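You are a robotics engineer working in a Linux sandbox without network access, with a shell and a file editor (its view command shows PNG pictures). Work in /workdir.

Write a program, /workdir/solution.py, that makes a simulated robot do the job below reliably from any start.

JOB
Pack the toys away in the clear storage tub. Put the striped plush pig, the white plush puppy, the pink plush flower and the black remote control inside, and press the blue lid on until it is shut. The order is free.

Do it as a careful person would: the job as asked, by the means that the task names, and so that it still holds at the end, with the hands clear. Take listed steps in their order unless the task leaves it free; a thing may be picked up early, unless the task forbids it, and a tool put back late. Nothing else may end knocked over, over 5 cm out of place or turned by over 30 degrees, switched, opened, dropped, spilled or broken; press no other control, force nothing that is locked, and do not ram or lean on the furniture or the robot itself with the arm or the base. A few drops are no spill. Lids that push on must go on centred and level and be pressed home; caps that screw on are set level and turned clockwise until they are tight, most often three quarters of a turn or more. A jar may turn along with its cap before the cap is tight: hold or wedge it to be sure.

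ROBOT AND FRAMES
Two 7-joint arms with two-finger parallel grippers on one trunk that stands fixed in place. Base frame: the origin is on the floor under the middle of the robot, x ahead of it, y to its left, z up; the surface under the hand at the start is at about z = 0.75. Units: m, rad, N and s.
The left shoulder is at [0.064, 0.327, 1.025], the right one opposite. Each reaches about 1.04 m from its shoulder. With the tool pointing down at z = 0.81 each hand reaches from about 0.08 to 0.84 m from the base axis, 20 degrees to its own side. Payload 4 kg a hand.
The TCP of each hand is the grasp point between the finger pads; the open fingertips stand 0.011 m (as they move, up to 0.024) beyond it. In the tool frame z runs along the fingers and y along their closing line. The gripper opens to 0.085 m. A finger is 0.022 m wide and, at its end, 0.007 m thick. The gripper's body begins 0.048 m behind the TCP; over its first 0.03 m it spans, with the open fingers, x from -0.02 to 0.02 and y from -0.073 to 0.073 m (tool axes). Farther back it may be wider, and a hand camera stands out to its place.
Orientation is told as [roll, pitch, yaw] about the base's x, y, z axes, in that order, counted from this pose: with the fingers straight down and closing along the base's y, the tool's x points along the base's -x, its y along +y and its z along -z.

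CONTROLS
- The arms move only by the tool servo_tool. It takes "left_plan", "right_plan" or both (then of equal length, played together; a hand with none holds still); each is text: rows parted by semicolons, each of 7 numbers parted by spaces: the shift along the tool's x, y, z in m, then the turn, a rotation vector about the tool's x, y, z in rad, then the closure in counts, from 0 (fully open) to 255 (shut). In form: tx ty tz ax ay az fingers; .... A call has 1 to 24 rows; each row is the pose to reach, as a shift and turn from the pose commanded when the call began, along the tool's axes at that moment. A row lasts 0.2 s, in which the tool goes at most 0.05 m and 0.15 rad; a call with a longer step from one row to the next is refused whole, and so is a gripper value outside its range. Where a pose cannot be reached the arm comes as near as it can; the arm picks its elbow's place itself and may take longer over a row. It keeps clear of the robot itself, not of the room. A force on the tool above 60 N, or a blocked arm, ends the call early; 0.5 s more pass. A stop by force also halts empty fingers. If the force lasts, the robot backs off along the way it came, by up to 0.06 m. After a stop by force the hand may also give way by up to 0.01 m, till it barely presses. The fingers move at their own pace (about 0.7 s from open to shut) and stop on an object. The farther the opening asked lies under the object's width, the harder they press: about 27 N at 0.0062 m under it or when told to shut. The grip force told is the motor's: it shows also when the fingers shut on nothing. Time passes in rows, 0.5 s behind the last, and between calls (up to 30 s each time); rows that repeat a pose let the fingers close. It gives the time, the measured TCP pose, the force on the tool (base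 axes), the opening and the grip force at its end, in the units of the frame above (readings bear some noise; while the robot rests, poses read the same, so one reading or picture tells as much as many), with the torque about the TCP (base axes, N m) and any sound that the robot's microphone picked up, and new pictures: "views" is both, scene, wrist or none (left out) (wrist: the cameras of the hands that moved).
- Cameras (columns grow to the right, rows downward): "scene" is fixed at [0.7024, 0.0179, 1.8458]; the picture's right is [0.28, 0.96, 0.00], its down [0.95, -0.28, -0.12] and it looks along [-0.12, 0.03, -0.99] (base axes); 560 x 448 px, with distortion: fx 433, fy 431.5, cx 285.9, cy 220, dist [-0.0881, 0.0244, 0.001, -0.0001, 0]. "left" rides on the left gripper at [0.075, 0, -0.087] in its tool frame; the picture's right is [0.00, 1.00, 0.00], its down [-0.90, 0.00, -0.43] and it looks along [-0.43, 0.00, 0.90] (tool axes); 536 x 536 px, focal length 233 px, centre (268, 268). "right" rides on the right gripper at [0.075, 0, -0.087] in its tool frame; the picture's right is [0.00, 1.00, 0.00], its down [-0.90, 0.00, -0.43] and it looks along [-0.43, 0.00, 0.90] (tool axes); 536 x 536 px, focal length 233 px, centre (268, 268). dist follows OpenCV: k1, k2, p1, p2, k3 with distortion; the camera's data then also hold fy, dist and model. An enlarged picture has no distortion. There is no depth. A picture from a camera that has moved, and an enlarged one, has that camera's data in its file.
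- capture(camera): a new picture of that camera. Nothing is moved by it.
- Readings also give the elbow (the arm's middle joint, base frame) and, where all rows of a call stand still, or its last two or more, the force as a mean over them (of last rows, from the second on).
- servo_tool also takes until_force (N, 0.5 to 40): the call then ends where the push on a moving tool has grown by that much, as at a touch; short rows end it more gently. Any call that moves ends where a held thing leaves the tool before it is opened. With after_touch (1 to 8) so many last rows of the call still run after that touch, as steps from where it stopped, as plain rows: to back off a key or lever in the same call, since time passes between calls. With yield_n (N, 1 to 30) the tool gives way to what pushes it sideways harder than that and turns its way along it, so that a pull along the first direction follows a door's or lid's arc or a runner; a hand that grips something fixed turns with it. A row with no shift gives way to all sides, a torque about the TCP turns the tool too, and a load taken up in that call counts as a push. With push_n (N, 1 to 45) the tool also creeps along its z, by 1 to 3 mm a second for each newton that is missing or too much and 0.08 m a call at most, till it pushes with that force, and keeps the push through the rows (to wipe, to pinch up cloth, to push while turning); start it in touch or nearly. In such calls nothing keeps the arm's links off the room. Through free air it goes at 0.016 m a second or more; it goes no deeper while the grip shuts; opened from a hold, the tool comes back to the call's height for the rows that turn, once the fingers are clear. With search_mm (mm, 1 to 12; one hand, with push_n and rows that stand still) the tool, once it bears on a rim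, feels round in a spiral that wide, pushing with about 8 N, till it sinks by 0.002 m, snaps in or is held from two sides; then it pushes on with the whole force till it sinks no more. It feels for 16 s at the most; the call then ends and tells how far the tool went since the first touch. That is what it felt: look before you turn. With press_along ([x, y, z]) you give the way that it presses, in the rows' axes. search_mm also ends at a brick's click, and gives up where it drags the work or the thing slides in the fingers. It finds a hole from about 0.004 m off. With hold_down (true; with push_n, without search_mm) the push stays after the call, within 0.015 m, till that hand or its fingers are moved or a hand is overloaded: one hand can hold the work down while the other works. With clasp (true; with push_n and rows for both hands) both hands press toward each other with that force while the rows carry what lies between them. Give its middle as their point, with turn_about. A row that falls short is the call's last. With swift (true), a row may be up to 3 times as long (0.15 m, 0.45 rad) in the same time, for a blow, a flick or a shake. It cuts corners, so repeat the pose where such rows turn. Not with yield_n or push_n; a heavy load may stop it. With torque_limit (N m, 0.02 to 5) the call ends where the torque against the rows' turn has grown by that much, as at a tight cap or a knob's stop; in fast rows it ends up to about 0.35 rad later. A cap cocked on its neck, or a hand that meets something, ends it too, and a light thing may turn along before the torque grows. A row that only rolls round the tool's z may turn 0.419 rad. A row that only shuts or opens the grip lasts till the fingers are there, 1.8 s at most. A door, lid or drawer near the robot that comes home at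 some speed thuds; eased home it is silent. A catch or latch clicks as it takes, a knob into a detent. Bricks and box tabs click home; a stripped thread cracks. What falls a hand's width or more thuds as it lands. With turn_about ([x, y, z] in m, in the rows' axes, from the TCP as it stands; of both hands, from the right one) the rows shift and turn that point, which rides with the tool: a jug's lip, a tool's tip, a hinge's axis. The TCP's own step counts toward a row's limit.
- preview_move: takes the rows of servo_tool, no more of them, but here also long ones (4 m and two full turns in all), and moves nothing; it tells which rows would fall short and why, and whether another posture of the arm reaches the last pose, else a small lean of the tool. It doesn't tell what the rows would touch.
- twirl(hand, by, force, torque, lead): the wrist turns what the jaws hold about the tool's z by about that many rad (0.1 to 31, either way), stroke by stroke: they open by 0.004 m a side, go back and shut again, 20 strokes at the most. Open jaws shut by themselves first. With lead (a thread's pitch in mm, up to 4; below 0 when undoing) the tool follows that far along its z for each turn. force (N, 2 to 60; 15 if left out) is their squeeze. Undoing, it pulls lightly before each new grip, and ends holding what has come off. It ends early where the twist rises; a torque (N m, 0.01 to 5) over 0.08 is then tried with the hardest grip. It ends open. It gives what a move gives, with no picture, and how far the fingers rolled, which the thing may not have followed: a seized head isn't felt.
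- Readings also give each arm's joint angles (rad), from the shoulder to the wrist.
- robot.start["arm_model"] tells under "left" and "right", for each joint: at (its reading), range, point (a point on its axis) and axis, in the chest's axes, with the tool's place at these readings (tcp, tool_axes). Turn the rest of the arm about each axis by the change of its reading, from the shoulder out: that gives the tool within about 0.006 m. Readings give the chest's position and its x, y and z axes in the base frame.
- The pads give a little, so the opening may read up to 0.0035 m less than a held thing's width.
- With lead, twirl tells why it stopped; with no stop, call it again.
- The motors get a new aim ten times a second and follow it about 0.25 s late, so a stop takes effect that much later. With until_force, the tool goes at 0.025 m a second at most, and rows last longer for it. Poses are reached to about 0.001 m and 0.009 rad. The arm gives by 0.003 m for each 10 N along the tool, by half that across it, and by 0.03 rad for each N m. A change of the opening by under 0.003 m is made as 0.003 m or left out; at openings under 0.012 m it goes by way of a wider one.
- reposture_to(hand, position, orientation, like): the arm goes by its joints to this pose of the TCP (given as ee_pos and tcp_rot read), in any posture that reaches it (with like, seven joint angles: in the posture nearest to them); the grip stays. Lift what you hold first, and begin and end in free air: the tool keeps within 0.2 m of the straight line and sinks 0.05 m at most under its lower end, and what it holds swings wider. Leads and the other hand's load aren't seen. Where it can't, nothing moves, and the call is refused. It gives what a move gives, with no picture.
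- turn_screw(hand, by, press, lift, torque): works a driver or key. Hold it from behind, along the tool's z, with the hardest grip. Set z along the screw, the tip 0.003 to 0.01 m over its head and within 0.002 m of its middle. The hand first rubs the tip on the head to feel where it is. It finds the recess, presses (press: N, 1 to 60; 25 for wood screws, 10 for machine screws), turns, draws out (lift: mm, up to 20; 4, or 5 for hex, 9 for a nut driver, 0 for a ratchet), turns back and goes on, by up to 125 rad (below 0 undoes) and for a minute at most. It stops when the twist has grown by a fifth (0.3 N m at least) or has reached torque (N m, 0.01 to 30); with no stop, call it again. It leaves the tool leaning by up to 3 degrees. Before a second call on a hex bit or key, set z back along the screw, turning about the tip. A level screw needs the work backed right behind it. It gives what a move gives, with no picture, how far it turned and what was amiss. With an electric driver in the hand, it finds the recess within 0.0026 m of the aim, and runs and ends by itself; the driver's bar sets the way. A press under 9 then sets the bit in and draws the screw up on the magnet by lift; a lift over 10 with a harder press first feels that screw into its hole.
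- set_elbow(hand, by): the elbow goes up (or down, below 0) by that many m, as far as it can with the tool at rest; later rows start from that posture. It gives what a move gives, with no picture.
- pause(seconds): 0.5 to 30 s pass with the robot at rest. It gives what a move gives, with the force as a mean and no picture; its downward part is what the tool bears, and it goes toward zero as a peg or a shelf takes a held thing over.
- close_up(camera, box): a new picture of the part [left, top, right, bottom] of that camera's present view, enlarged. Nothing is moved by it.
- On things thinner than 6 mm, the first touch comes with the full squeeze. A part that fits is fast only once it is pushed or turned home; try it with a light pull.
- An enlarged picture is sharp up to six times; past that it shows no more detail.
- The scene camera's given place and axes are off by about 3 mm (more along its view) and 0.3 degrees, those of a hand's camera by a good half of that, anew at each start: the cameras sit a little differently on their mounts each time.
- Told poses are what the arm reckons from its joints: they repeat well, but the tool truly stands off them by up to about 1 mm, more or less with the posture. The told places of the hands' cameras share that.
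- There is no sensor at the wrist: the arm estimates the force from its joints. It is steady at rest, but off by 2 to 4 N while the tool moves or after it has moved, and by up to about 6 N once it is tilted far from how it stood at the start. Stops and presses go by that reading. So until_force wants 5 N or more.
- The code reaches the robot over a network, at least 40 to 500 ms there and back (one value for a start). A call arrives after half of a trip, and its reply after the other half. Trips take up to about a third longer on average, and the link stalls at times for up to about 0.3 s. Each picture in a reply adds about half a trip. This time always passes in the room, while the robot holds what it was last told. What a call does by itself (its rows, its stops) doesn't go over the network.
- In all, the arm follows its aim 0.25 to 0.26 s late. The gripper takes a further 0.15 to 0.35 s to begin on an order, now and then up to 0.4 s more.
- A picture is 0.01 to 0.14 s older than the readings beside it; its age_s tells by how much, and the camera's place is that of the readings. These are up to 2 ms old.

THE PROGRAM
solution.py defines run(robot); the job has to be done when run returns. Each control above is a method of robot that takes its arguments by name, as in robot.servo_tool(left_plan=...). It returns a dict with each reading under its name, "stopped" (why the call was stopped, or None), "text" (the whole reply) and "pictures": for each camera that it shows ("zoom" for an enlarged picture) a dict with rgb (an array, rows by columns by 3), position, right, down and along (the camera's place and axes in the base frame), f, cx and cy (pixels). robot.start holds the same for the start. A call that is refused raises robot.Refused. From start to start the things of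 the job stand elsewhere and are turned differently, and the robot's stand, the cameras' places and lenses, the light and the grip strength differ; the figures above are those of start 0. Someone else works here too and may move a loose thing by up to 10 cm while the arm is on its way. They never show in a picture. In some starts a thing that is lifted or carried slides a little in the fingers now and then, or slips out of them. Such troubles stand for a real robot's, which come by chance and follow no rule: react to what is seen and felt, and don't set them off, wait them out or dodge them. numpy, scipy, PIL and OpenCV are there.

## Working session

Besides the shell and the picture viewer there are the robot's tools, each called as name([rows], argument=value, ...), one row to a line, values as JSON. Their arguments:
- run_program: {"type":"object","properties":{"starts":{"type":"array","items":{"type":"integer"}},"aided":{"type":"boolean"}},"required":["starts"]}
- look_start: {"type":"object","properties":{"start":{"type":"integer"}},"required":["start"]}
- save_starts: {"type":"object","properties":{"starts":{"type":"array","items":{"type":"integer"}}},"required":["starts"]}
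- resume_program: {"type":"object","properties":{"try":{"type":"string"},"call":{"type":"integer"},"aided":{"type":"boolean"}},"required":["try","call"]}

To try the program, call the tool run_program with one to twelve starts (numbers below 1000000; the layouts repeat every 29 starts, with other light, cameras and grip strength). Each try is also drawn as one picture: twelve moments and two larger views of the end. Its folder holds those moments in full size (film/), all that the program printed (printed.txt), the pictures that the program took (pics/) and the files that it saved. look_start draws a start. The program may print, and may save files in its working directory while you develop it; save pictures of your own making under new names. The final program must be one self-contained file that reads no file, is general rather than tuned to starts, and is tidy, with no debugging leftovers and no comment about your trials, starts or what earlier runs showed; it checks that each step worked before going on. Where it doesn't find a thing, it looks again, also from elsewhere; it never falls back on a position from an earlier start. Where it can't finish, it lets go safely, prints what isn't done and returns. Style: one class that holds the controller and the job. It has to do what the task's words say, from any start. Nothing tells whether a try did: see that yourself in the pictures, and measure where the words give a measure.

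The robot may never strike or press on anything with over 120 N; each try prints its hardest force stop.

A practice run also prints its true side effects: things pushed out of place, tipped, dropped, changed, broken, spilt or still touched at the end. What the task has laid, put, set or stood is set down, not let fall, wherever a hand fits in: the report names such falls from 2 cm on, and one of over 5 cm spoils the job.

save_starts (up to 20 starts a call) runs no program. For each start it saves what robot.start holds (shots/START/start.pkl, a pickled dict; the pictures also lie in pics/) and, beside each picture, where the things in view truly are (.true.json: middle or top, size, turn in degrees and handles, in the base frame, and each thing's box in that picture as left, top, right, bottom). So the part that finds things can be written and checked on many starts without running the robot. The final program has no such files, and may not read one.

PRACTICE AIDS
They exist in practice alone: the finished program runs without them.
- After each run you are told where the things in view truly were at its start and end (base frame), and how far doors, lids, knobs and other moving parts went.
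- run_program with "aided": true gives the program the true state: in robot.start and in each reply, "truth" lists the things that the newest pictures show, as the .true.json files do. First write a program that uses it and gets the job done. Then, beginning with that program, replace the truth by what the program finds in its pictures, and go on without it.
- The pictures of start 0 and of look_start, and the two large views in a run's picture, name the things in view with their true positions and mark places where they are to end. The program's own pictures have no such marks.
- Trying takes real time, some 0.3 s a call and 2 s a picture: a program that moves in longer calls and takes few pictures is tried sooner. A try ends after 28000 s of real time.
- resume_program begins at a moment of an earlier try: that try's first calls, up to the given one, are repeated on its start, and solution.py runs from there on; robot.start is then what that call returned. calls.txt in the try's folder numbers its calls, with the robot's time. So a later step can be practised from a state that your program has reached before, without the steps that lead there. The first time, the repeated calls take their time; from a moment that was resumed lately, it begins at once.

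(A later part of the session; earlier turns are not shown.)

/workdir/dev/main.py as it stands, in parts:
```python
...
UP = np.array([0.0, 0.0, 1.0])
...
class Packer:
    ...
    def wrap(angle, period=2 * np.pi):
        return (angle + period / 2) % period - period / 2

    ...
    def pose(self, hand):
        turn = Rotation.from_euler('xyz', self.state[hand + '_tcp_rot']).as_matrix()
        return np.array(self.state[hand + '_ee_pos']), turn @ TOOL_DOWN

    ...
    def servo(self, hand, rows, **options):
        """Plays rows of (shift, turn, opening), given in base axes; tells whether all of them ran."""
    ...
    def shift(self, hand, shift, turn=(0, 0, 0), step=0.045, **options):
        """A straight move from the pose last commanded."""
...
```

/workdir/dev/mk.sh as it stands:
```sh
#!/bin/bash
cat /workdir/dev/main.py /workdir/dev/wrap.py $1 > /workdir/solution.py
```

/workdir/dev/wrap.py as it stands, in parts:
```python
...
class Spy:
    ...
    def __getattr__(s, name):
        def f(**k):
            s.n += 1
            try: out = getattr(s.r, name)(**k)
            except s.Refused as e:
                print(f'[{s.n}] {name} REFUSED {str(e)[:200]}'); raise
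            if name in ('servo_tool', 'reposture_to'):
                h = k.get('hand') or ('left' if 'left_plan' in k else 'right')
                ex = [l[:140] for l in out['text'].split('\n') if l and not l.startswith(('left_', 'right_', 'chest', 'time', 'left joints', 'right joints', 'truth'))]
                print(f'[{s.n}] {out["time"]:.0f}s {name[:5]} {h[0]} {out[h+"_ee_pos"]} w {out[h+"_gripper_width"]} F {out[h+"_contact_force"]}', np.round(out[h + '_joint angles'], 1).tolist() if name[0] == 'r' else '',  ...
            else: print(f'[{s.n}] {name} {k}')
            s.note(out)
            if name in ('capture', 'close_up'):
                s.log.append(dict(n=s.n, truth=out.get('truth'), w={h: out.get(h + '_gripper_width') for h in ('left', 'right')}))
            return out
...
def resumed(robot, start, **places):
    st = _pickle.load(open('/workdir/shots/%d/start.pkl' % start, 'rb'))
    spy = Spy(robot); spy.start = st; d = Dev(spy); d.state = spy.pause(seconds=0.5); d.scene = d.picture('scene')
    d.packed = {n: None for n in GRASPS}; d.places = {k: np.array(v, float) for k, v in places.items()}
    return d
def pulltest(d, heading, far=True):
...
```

View /workdir/start0/pics/000_scene.png

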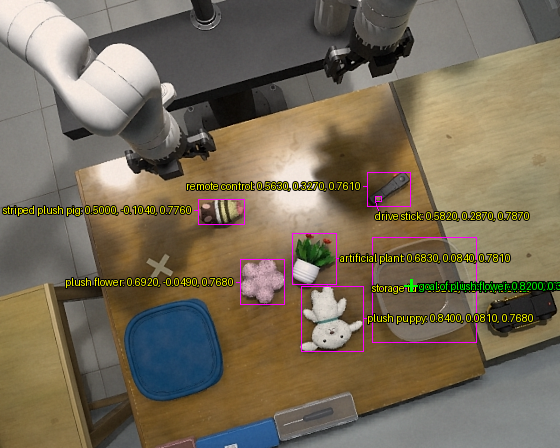

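```bash
cd /workdir; for r in 027 028 029 030 031 032; do echo "--- $r"; grep -n -i -E "heard|PULL|FORCE|stopped" runs/${r}_start0/printed.txt | cut -c1-260 | tail -12; done; tail -32 runs/027_start0/printed.txt | cut -c1-250; sed -n 108,126p runs/027_start0/calls.txt | cut -c1-200
```

```text
--- 027
13:[7] 168s servo r [0.795, -0.3123, 0.772] w 0.0852 F [2.7, -1.1, 1.6]  ["stopped in row 9 (right hand): the force on the tool changed by as much as was asked; the commanded pose now lies on the row's line, as far "]
17:[10] 176s servo r [0.4012, -0.3862, 0.8] w 0.0852 F [0.8, 0.5, -0.8]  ['stopped in row 1 (right hand): the held thing left the tool; the commanded pose is now the measured one']
33:[18] 188s servo r [0.4355, -0.3497, 0.7724] w 0.0852 F [0.6, -0.7, 1.9]  ["stopped in row 8 (right hand): the force on the tool changed by as much as was asked; the commanded pose now lies on the row's line, as far "]
92:[53] 262s servo l [0.8108, 0.307, 0.8846] w 0.0 F [-1.3, -0.4, 1.4]  ["stopped in row 18 (left hand): the force on the tool changed by as much as was asked; the commanded pose now lies on the row's line, as far "]
93:[54] 264s servo l [0.8129, 0.3069, 0.883] w 0.0 F [-1.0, -0.5, 1.3]  ['heard: snap', 'stops so far: 1, the hardest at 60 N', 'stopped in row 6 (left hand): the force on the tool passed its limit at 60 N (the readings are from after the stop); the commanded 
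95:[56] 268s servo l [0.813, 0.3066, 0.883] w 0.0 F [-1.5, 0.3, 1.4]  ['stops so far: 1, the hardest at 60 N', "stopped in row 13 (left hand): the force on the tool changed by as much as was asked; the commanded pose now lies on the row's line, as far "]
--- 028
8:[{'name': 'tub lid', 'centre': [0.819, 0.312, 0.854], 'size': [0.233, 0.233, 0.011], 'yaw': -88.0, 'tilt': 0, 'foot_top_z': [0.849, 0.86]}] ['stopped', 'text', 'time', 'chest position', 'chest axes', 'truth', 'pictures']
10:[{'name': 'tub lid', 'centre': [0.819, 0.312, 0.854], 'size': [0.233, 0.233, 0.011], 'yaw': -88.0, 'tilt': 0, 'foot_top_z': [0.849, 0.86]}] ['stopped', 'text', 'time', 'chest position', 'chest axes', 'truth', 'pictures']
12:[{'name': 'tub lid', 'centre': [0.819, 0.312, 0.854], 'size': [0.233, 0.233, 0.011], 'yaw': -88.0, 'tilt': 0, 'foot_top_z': [0.849, 0.86]}] ['stopped', 'text', 'time', 'chest position', 'chest axes', 'truth', 'pictures']
14:[{'name': 'tub lid', 'centre': [0.819, 0.312, 0.854], 'size': [0.233, 0.233, 0.011], 'yaw': -88.0, 'tilt': 0, 'foot_top_z': [0.849, 0.86]}] ['stopped', 'text', 'time', 'chest position', 'chest axes', 'truth', 'pictures']
16:[{'name': 'tub lid', 'centre': [0.82, 0.312, 0.854], 'size': [0.233, 0.233, 0.011], 'yaw': -88.0, 'tilt': 0, 'foot_top_z': [0.849, 0.86]}] ['stopped', 'text', 'time', 'chest position', 'chest axes', 'truth', 'pictures']
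18:[{'name': 'tub lid', 'centre': [0.82, 0.312, 0.854], 'size': [0.233, 0.233, 0.011], 'yaw': -88.0, 'tilt': 0, 'foot_top_z': [0.849, 0.86]}] ['stopped', 'text', 'time', 'chest position', 'chest axes', 'truth', 'pictures']
20:[{'name': 'tub lid', 'centre': [0.82, 0.312, 0.854], 'size': [0.233, 0.233, 0.011], 'yaw': -88.0, 'tilt': 0, 'foot_top_z': [0.849, 0.86]}] ['stopped', 'text', 'time', 'chest position', 'chest axes', 'truth', 'pictures']
22:[{'name': 'tub lid', 'centre': [0.82, 0.312, 0.854], 'size': [0.233, 0.233, 0.011], 'yaw': -88.0, 'tilt': 0, 'foot_top_z': [0.849, 0.86]}] ['stopped', 'text', 'time', 'chest position', 'chest axes', 'truth', 'pictures']
24:[{'name': 'tub lid', 'centre': [0.82, 0.312, 0.854], 'size': [0.233, 0.233, 0.011], 'yaw': -88.0, 'tilt': 0, 'foot_top_z': [0.849, 0.86]}] ['stopped', 'text', 'time', 'chest position', 'chest axes', 'truth', 'pictures']
26:[{'name': 'tub lid', 'centre': [0.82, 0.312, 0.854], 'size': [0.233, 0.233, 0.011], 'yaw': -88.0, 'tilt': 0, 'foot_top_z': [0.849, 0.86]}] ['stopped', 'text', 'time', 'chest position', 'chest axes', 'truth', 'pictures']
28:[{'name': 'tub lid', 'centre': [0.82, 0.312, 0.854], 'size': [0.233, 0.233, 0.011], 'yaw': -88.0, 'tilt': 0, 'foot_top_z': [0.849, 0.86]}] ['stopped', 'text', 'time', 'chest position', 'chest axes', 'truth', 'pictures']
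30:[{'name': 'tub lid', 'centre': [0.821, 0.312, 0.854], 'size': [0.233, 0.233, 0.011], 'yaw': -88.0, 'tilt': 0, 'foot_top_z': [0.849, 0.86]}] ['stopped', 'text', 'time', 'chest position', 'chest axes', 'truth', 'pictures']
--- 029
16:[9] 282s servo l [0.8148, 0.3069, 0.8829] w 0.0 F [-2.0, -0.2, 2.1]  ['stops so far: 1', 'stopped in row 10 (left hand): the arm was blocked; the commanded pose is now the measured one']
18:[10] 285s servo l [0.8217, 0.3068, 0.8831] w 0.0 F [-1.3, -1.1, 2.5]  ['stops so far: 2', 'stopped in row 10 (left hand): the arm was blocked; the commanded pose is now the measured one']
21:[11] 288s servo l [0.8312, 0.3068, 0.8833] w 0.0 F [-1.2, -0.1, 3.1]  ['stops so far: 3', 'stopped in row 10 (left hand): the arm was blocked; the commanded pose is now the measured one']
--- 030
4:FORCE ()
13:PULL w 0.0108 lid [0.82, 0.311, 0.861] 5 tub [0.816, 0.309, 0.809] 5 LATCHED
--- 031
9:[6] 270s servo l [0.8107, 0.3068, 0.8832] w 0.0 F [-1.3, -0.5, 2.5]  ["stopped in row 13 (left hand): the force on the tool changed by as much as was asked; the commanded pose now lies on the row's line, as far "]
12:FORCE 28
13:[8] 275s servo l [0.8116, 0.307, 0.8831] w 0.0 F [-0.8, 0.0, 3.2]  ["stopped in row 17 (left hand): the force on the tool changed by as much as was asked; the commanded pose now lies on the row's line, as far "]
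17:FORCE 36
18:[10] 281s servo l [0.8157, 0.3067, 0.8833] w 0.0 F [-2.4, -0.4, 1.2]  ["stopped in row 21 (left hand): the force on the tool changed by as much as was asked; the commanded pose now lies on the row's line, as far "]
22:FORCE 40
23:[12] 284s servo l [0.8216, 0.3067, 0.8832] w 0.0 F [-1.6, 0.0, 3.0]  ["stopped in row 10 (left hand): the force on the tool changed by as much as was asked; the commanded pose now lies on the row's line, as far "]
26:FORCE hard
30:[15] 290s servo l [0.8277, 0.3063, 0.8832] w 0.0 F [-2.6, 0.3, 2.1]  ["stopped in row 4 (left hand): the force on the tool changed by as much as was asked; the commanded pose now lies on the row's line, as far a"]
31:FORCE hard
35:[18] 295s servo l [0.8357, 0.3063, 0.8833] w 0.0 F [-3.1, 0.3, 4.1]  ["stopped in row 5 (left hand): the force on the tool changed by as much as was asked; the commanded pose now lies on the row's line, as far a"]
45:PULL w 0.0108 lid [0.852, 0.31, 0.86] 4 tub [0.849, 0.308, 0.808] 4 LATCHED
--- 032
7:left_mean force: [-8.25, 0.64, 24.87]
10:left_finger_force: 17.0
15:right_contact_force: [1.6, 0.1, -0.6]
16:right_mean force: [1.65, 0.1, -0.62]
19:right_finger_force: 22.3
34:PULL w 0.0108 lid [0.822, 0.311, 0.861] 5 tub [0.819, 0.308, 0.809] 5 LATCHED
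44:FORCE hard 38
45:[14] 291s servo l [0.8108, 0.3071, 0.883] w 0.0 F [-1.1, 0.7, 0.3]  ["stopped in row 9 (left hand): the force on the tool changed by as much as was asked; the commanded pose now lies on the row's line, as far a"]
46:[15] 294s servo l [0.8153, 0.3076, 0.883] w 0.0 F [-1.8, 0.0, 1.6]  ['stops so far: 1', 'stopped in row 8 (left hand): the arm was blocked; the commanded pose is now the measured one']
53:FORCE hard 45
55:[19] 304s servo l [0.8199, 0.3073, 0.8832] w 0.0 F [-1.3, 0.9, 2.4]  ['stops so far: 2', 'stopped in row 8 (left hand): the arm was blocked; the commanded pose is now the measured one']
76:PULL w 0.0108 lid [0.833, 0.31, 0.862] 5 tub [0.829, 0.308, 0.809] 5 LATCHED
    trace lid 0.61 [ 0.7952  0.2907 -0.0028] err mm [ 4.2 -0.3] -1.2 deg z 0.863 tilt 3
[37] 228s servo r [0.6926, 0.2319, 0.8585] w 0.0104 F [4.1, -1.8, 3.7]  
    ~ lid [0.791, 0.291, 0.863] -> [0.797, 0.299, 0.859] yaw -88.0 tilt 0 top None
[38] close_up {'camera': 'scene', 'box': [350, 214, 491, 356]}
    trace lid 0.70 [0.803  0.3012 0.0376] err mm [6.  2.2] 0.2 deg z 0.859 tilt 0
[39] 229s servo r [0.6894, 0.2302, 0.8585] w 0.0108 F [4.7, 1.3, 4.0]  
[40] 230s servo r [0.6891, 0.2295, 0.8556] w 0.0112 F [5.4, 1.1, 5.2]  
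    ~ lid [0.797, 0.299, 0.859] -> [0.793, 0.297, 0.859] yaw -87.0 tilt 1 top None
[41] 232s servo r [0.689, 0.2297, 0.8565] w 0.0308 F [5.9, -0.6, -0.4]  
[42] 234s servo r [0.6543, 0.2061, 0.8524] w 0.0308 F [5.6, -0.2, 1.0]  
[43] 235s servo r [0.6542, 0.2062, 0.8523] w 0.0 F [5.7, -0.2, 0.9]  
[44] close_up {'camera': 'scene', 'box': [350, 214, 491, 356]}
    trace lid 0.69 [0.7995 0.2998 0.0532] err mm [6.5 2.8] 0.0 deg z 0.858 tilt 2
[45] 239s servo r [0.693, 0.2309, 0.8518] w 0.0 F [4.5, -0.5, 0.0]  
    ~ lid [0.793, 0.297, 0.859] -> [0.819, 0.313, 0.856] yaw -87.0 tilt 0 top None
[46] 240s servo r [0.6675, 0.2147, 0.8518] w 0.0 F [5.9, 0.5, -1.0]  
[47] 241s servo r [0.6657, 0.2136, 0.9704] w 0.0 F [4.7, 1.0, -0.9]  
[48] close_up {'camera': 'scene', 'box': [350, 214, 491, 356]}
    trace lid 0.76 [0.8255 0.3148 0.0545] err mm [5.5 1.8] 0.1 deg z 0.856 tilt 0
[49] 251s repos r [0.2001, -0.6508, 1.0993] w 0.0 F [2.3, 0.8, -1.1] [-1.2, 0.1, -0.1, 1.6, 0.0, 1.5, -0.0] 
== press_lid []
[50] 255s repos l [0.8022, 0.307, 0.9862] w 0.0612 F [-1.1, -0.8, -0.7] [0.0, 0.9, -0.0, 0.6, 0.0, 1.3, -0.0] 
[51] 257s servo l [0.8022, 0.3074, 0.986] w 0.0 F [-0.4, -0.3, -0.7]  
[52] 258s servo l [0.8108, 0.3076, 0.9107] w 0.0 F [-0.1, 0.3, 0.2]  
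[53] 262s servo l [0.8108, 0.307, 0.8846] w 0.0 F [-1.3, -0.4, 1.4]  ["stopped in row 18 (left hand): the force on the tool changed by as much as was asked; the commanded pose now lies on the row's line, as far "]
[54] 264s servo l [0.8129, 0.3069, 0.883] w 0.0 F [-1.0, -0.5, 1.3]  ['heard: snap', 'stops so far: 1, the hardest at 60 N', 'stopped in row 6 (left hand): the force on the tool passed its limit at 60 N (the readings are from after the stop); the com
[55] 265s servo l [0.8124, 0.3066, 0.9014] w 0.0 F [-0.1, 0.8, -1.1]  ['stops so far: 1, the hardest at 60 N']
[56] 268s servo l [0.813, 0.3066, 0.883] w 0.0 F [-1.5, 0.3, 1.4]  ['stops so far: 1, the hardest at 60 N', "stopped in row 13 (left hand): the force on the tool changed by as much as was asked; the commanded pose now lies on the row's line, as far "
[57] 269s servo l [0.8123, 0.3068, 0.9216] w 0.0 F [0.0, -0.4, -1.3]  ['stops so far: 1, the hardest at 60 N']
   -> True
[58] 270s servo l [0.8017, 0.3074, 0.971] w 0.0 F [-0.3, -0.4, 0.1]  ['stops so far: 1, the hardest at 60 N']
[59] close_up {'camera': 'scene', 'box': [350, 214, 491, 356]}
108 233.9 s servo_tool
109 235.3 s servo_tool
110 235.5 s close_up
111 238.6 s servo_tool
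112 239.7 s servo_tool
113 241.2 s servo_tool
114 241.4 s close_up
115 251.2 s reposture_to
116 255.1 s reposture_to
117 256.7 s servo_tool
118 257.8 s servo_tool
119 262.0 s servo_tool
120 263.7 s servo_tool
121 264.7 s servo_tool
122 268.0 s servo_tool
123 268.9 s servo_tool
124 269.9 s servo_tool
125 270.0 s close_up
```

```bash
cd /workdir; cat > dev/r1.py <<'E'
def run(robot):
    d=resumed(robot,0,tub=[0.8178,0.3068,0.0062],plant=[0.676,0.083,2.443]); d.opening['right']=0
    pulltest(d,0.3)
    d.robot.capture(camera='scene'); print(d.robot.T['_lid'], d.robot.T['_tub'])
E
dev/mk.sh dev/r1.py
```

```text
(no output)
```

resume_program(try="027_start0", call=114, aided=true)

```text
start 0: the program ran to its end; ended at 257 s after 13 calls; force stops 0; side effects: none; picture: runs/033_start0/film.png
truly, at the start (base frame, m): remote control middle [0.563, 0.327, 0.761], turned -70.0 degrees; storage tub top [0.82, 0.31, 0.753], turned -90.0 degrees; striped plush pig middle [0.5, -0.104, 0.776]; storage tub middle [0.82, 0.31, 0.802], turned -90.0 degrees; plush puppy middle [0.84, 0.081, 0.768]; plush flower middle [0.692, -0.049, 0.768]; drive stick middle [0.582, 0.287, 0.787], turned to -0.0 degrees (shut 0.0, open 25.0); light button middle [0.533, 0.354, 0.764], slid to -0.0 (shut 0.0, open 0.003); artificial plant middle [0.683, 0.084, 0.781], turned -129.0 degrees
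truly, at the end (base frame, m): remote control middle [0.818, 0.264, 0.764], turned -3.0 degrees; storage tub top [0.82, 0.311, 0.753], turned -90.0 degrees; striped plush pig middle [0.792, 0.259, 0.802]; storage tub middle [0.82, 0.311, 0.802], turned -90.0 degrees; plush puppy middle [0.84, 0.318, 0.799]; plush flower middle [0.817, 0.338, 0.77]; tub lid middle [0.821, 0.311, 0.856], turned -87.0 degrees; artificial plant middle [0.683, 0.084, 0.781], turned -129.0 degrees; front wheels middle [0.95, 0.496, 0.781], turned to 6.0 degrees (shut 0.0, open 360.0); battery cover middle [0.95, 0.544, 0.794], turned -90.0 degrees; radio car middle [0.95, 0.548, 0.773], turned -90.0 degrees; rear wheels middle [0.95, 0.599, 0.788], turned to 0.0 degrees (shut 0.0, open 360.0)
truly, parts that move: drive stick turns from 0 (shut) to 25 (open) degrees: -0 at the start, -0.2 to -0 on the way, 0 at the end; light button slides from 0 (shut) to 3 (open) mm: -0 at the start, -0 to -0 on the way, -0 at the end; pink box lid turns from 0 (shut) to 115 (open) degrees: -0 at the start, -0 to -0 on the way, -0 at the end; blue pencil case lid turns from 0 (shut) to 115 (open) degrees: -0 at the start, -0 to -0 on the way, -0 at the end; clear pencil case lid turns from 0 (shut) to 115 (open) degrees: -0 at the start, -0 to -0 on the way, -0 at the end; front wheels turns from 0 (shut) to 360 (open) degrees: 6 at the start, 6 to 6 on the way, 6 at the end; rear wheels turns from 0 (shut) to 360 (open) degrees: 0 at the start, 0 to 0 on the way, 0 at the end
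[1] pause {'seconds': 0.5}
[2] capture {'camera': 'scene'}
[3] capture {'camera': 'scene'}
[4] 246s repos r [0.6407, 0.2546, 0.956] w 0.0 F [3.4, -2.0, -2.2] [0.7, 1.3, -0.7, 1.4, -0.5, -1.4, 2.4] 
[5] 247s servo r [0.6647, 0.2614, 0.8559] w 0.0279 F [3.4, -0.6, -0.3]  
[6] 249s servo r [0.688, 0.2696, 0.8555] w 0.0279 F [3.5, -1.8, 0.3]  
[7] 250s servo r [0.688, 0.2694, 0.8553] w 0.0108 F [3.8, -1.9, 0.5]  
[8] 251s servo r [0.6881, 0.269, 0.8704] w 0.0108 F [5.0, -0.5, -2.8]  
    ~ lid [0.82, 0.31, 0.856] -> [0.821, 0.31, 0.87] yaw -87.0 tilt 1 top None
[9] capture {'camera': 'right'}
PULL w 0.0108 lid [0.821, 0.31, 0.871] 1 tub [0.82, 0.31, 0.802] 0 NOT LATCHED
[10] 254s servo r [0.688, 0.2692, 0.8561] w 0.0108 F [3.6, -0.4, -1.2]  
    ~ lid [0.821, 0.31, 0.87] -> [0.82, 0.311, 0.856] yaw -87.0 tilt 1 top None
[11] 256s servo r [0.6882, 0.2689, 0.8563] w 0.0279 F [3.5, -1.5, -1.2]  
[12] 257s servo r [0.6637, 0.2627, 0.8551] w 0.0279 F [4.6, -1.8, -1.4]  
[13] capture {'camera': 'scene'}
{'name': 'tub lid', 'centre': [0.821, 0.311, 0.856], 'size': [0.233, 0.233, 0.011], 'yaw': -87.0, 'tilt': 0, 'foot_top_z': [0.85, 0.861]} {'name': 'storage tub', 'centre': [0.82, 0.311, 0.802], 'size': [0.217, 0.217, 0.104], 'yaw': -90.0, 'tilt': 0, 'foot_top_z': [0.75, 0.854]}
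```

```bash
cd /workdir; python3 - <<'E'
import re
s=open('dev/wrap.py').read()
s=s.replace("""            else: print(f'[{s.n}] {name} {k}')
""","""            else: print(f'[{s.n}] {name} {k}', [l for l in out['text'].split('\\n') if 'heard' in l] or '')
""")
open('dev/wrap.py','w').write(s)
E
cat > dev/r1.py <<'E'
def run(robot):
    d=resumed(robot,0,tub=[0.8178,0.3068,0.0062],plant=[0.676,0.083,2.443]); d.opening['left']=0
    ax=d.pose('left')[1]
    d.shift('left', -0.04 * UP, step=0.002, until_force=6)
    print(d.state['text'][-700:], [k for k in d.state if not k.startswith(('left','right'))])
    d.robot.capture(camera='scene'); print(d.robot.T['_lid'])
    d.robot.pause(seconds=1)
    for f in (8,14,20,26,32):
        d.servo('left', [(np.zeros(3), np.zeros(3), 0)] * 6, push_n=f, press_along=list(-ax[2]))
        print(f, d.state.get('left_mean force'), {k:v for k,v in d.state.items() if not k.startswith(('left','right','chest','text','truth','pict'))})
    d.shift('left',0.04*UP)
    d.robot.capture(camera='scene'); print(d.robot.T['_lid'], d.robot.T['_tub'])
E
dev/mk.sh dev/r1.py
```

```text
(no output)
```

resume_program(try="027_start0", call=118, aided=true)

```text
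start 0: the program ran to its end; ended at 276 s after 12 calls; force stops 0; side effects: none; picture: runs/034_start0/film.png
truly, at the start (base frame, m): remote control middle [0.563, 0.327, 0.761], turned -70.0 degrees; storage tub top [0.82, 0.31, 0.753], turned -90.0 degrees; striped plush pig middle [0.5, -0.104, 0.776]; storage tub middle [0.82, 0.31, 0.802], turned -90.0 degrees; plush puppy middle [0.84, 0.081, 0.768]; plush flower middle [0.692, -0.049, 0.768]; drive stick middle [0.582, 0.287, 0.787], turned to -0.0 degrees (shut 0.0, open 25.0); light button middle [0.533, 0.354, 0.764], slid to -0.0 (shut 0.0, open 0.003); artificial plant middle [0.683, 0.084, 0.781], turned -129.0 degrees
truly, at the end (base frame, m): tub lid middle [0.823, 0.31, 0.856], turned -87.0 degrees; front wheels middle [0.95, 0.496, 0.781], turned to 6.0 degrees (shut 0.0, open 360.0); artificial plant middle [0.683, 0.084, 0.781], turned -129.0 degrees; battery cover middle [0.95, 0.544, 0.794], turned -90.0 degrees; radio car middle [0.95, 0.548, 0.773], turned -90.0 degrees; rear wheels middle [0.95, 0.599, 0.788], turned to 0.0 degrees (shut 0.0, open 360.0); clear pencil case lid middle [1.044, -0.015, 0.776], turned to -0.0 degrees (shut 0.0, open 115.0); clear pencil case middle [1.046, -0.015, 0.76], turned -91.0 degrees; screwdriver middle [1.048, -0.037, 0.76], turned -90.0 degrees
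truly, parts that move: drive stick turns from 0 (shut) to 25 (open) degrees: -0 at the start, -0 to -0 on the way, -0 at the end; light button slides from 0 (shut) to 3 (open) mm: -0 at the start, -0 to -0 on the way, -0 at the end; front wheels turns from 0 (shut) to 360 (open) degrees: 6 at the start, 6 to 6 on the way, 6 at the end; rear wheels turns from 0 (shut) to 360 (open) degrees: 0 at the start, 0 to 0 on the way, 0 at the end; clear pencil case lid turns from 0 (shut) to 115 (open) degrees: -0 at the start, -0 to -0 on the way, -0 at the end
264s servo l [0.8104, 0.307, 0.8848] w 0.0 F [-0.8, 0.2, 1.3]  ['heard: snap', "stopped in row 18 (left hand): the force on the tool changed by as much as was asked; the commanded pose now lies on the row's line, as far "]
 1.042, -0.002]
left_elbow: [0.414, 0.3229, 1.2521]
right_ee_pos: [0.2004, -0.6502, 1.0992]
right_tcp_rot: [0.003, 0.0, 1.944]
right_contact_force: [1.0, -0.6, -1.5]
right_ft_torque: [0.13, 0.36, 0.14]
right_gripper_width: 0.0
right_finger_force: 21.7
right_joint angles: [-1.117, 0.087, 0.045, 1.595, 0.0, 1.459, -0.035]
right_elbow: [0.071, -0.3649, 1.4441]
left joints allow a turn about the tool's z of: [3.316, -3.316]
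chest position: [-0.0, 0.0001, 1.0248]
chest axes: [[1.0, 0.0, 0.0], [0.0, 1.0, 0.0], [0.0, 0.0, 1.0]]
heard: snap
stopped in row 18 (left hand): the force on the tool changed by as much as was asked; the commanded pose now lies on the row's line, as far along as the tool got ['stopped', 'text', 'time', 'chest position', 'chest axes', 'heard', 'stopped in row 18 (left hand)', 'truth', 'pictures']
[4] capture {'camera': 'scene'} 
{'name': 'tub lid', 'centre': [0.82, 0.31, 0.856], 'size': [0.233, 0.233, 0.011], 'yaw': -87.0, 'tilt': 0, 'foot_top_z': [0.85, 0.861]}
[5] pause {'seconds': 1} 
[6] 268s servo l [0.8109, 0.3069, 0.8847] w 0.0 F [-3.3, 0.5, 8.0]  
8 [-2.84, 0.33, 6.57] {'stopped': None, 'time': 267.6}
[7] 269s servo l [0.8112, 0.307, 0.8845] w 0.0 F [-4.7, 0.1, 14.2]  
14 [-4.15, 0.16, 12.12] {'stopped': None, 'time': 269.4}
[8] 271s servo l [0.8116, 0.307, 0.8844] w 0.0 F [-7.4, 0.2, 20.3]  
20 [-6.69, 0.21, 18.45] {'stopped': None, 'time': 271.3}
[9] 273s servo l [0.8127, 0.307, 0.8844] w 0.0 F [-8.5, 0.7, 26.0]  
26 [-8.2, 0.48, 24.25] {'stopped': None, 'time': 273.1}
[10] 275s servo l [0.8135, 0.307, 0.8844] w 0.0 F [-11.5, 0.4, 32.3]  
    ~ remote [0.817, 0.263, 0.764] -> [0.821, 0.263, 0.764] yaw -3.0 tilt 0 top None
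    ~ tub [0.82, 0.31, 0.802] -> [0.824, 0.31, 0.802] yaw -90.0 tilt 0 top None
    ~ lid [0.82, 0.31, 0.856] -> [0.824, 0.31, 0.856] yaw -87.0 tilt 0 top None
32 [-10.57, 0.54, 30.13] {'stopped': None, 'time': 275.0}
[11] 276s servo l [0.811, 0.3073, 0.8913] w 0.0 F [-0.3, -0.1, -0.9]  
[12] capture {'camera': 'scene'} 
{'name': 'tub lid', 'centre': [0.823, 0.31, 0.856], 'size': [0.233, 0.233, 0.011], 'yaw': -87.0, 'tilt': 0, 'foot_top_z': [0.85, 0.861]} {'name': 'storage tub', 'centre': [0.823, 0.31, 0.802], 'size': [0.217, 0.217, 0.104], 'yaw': -90.0, 'tilt': 0, 'foot_top_z': [0.75, 0.854]}
```

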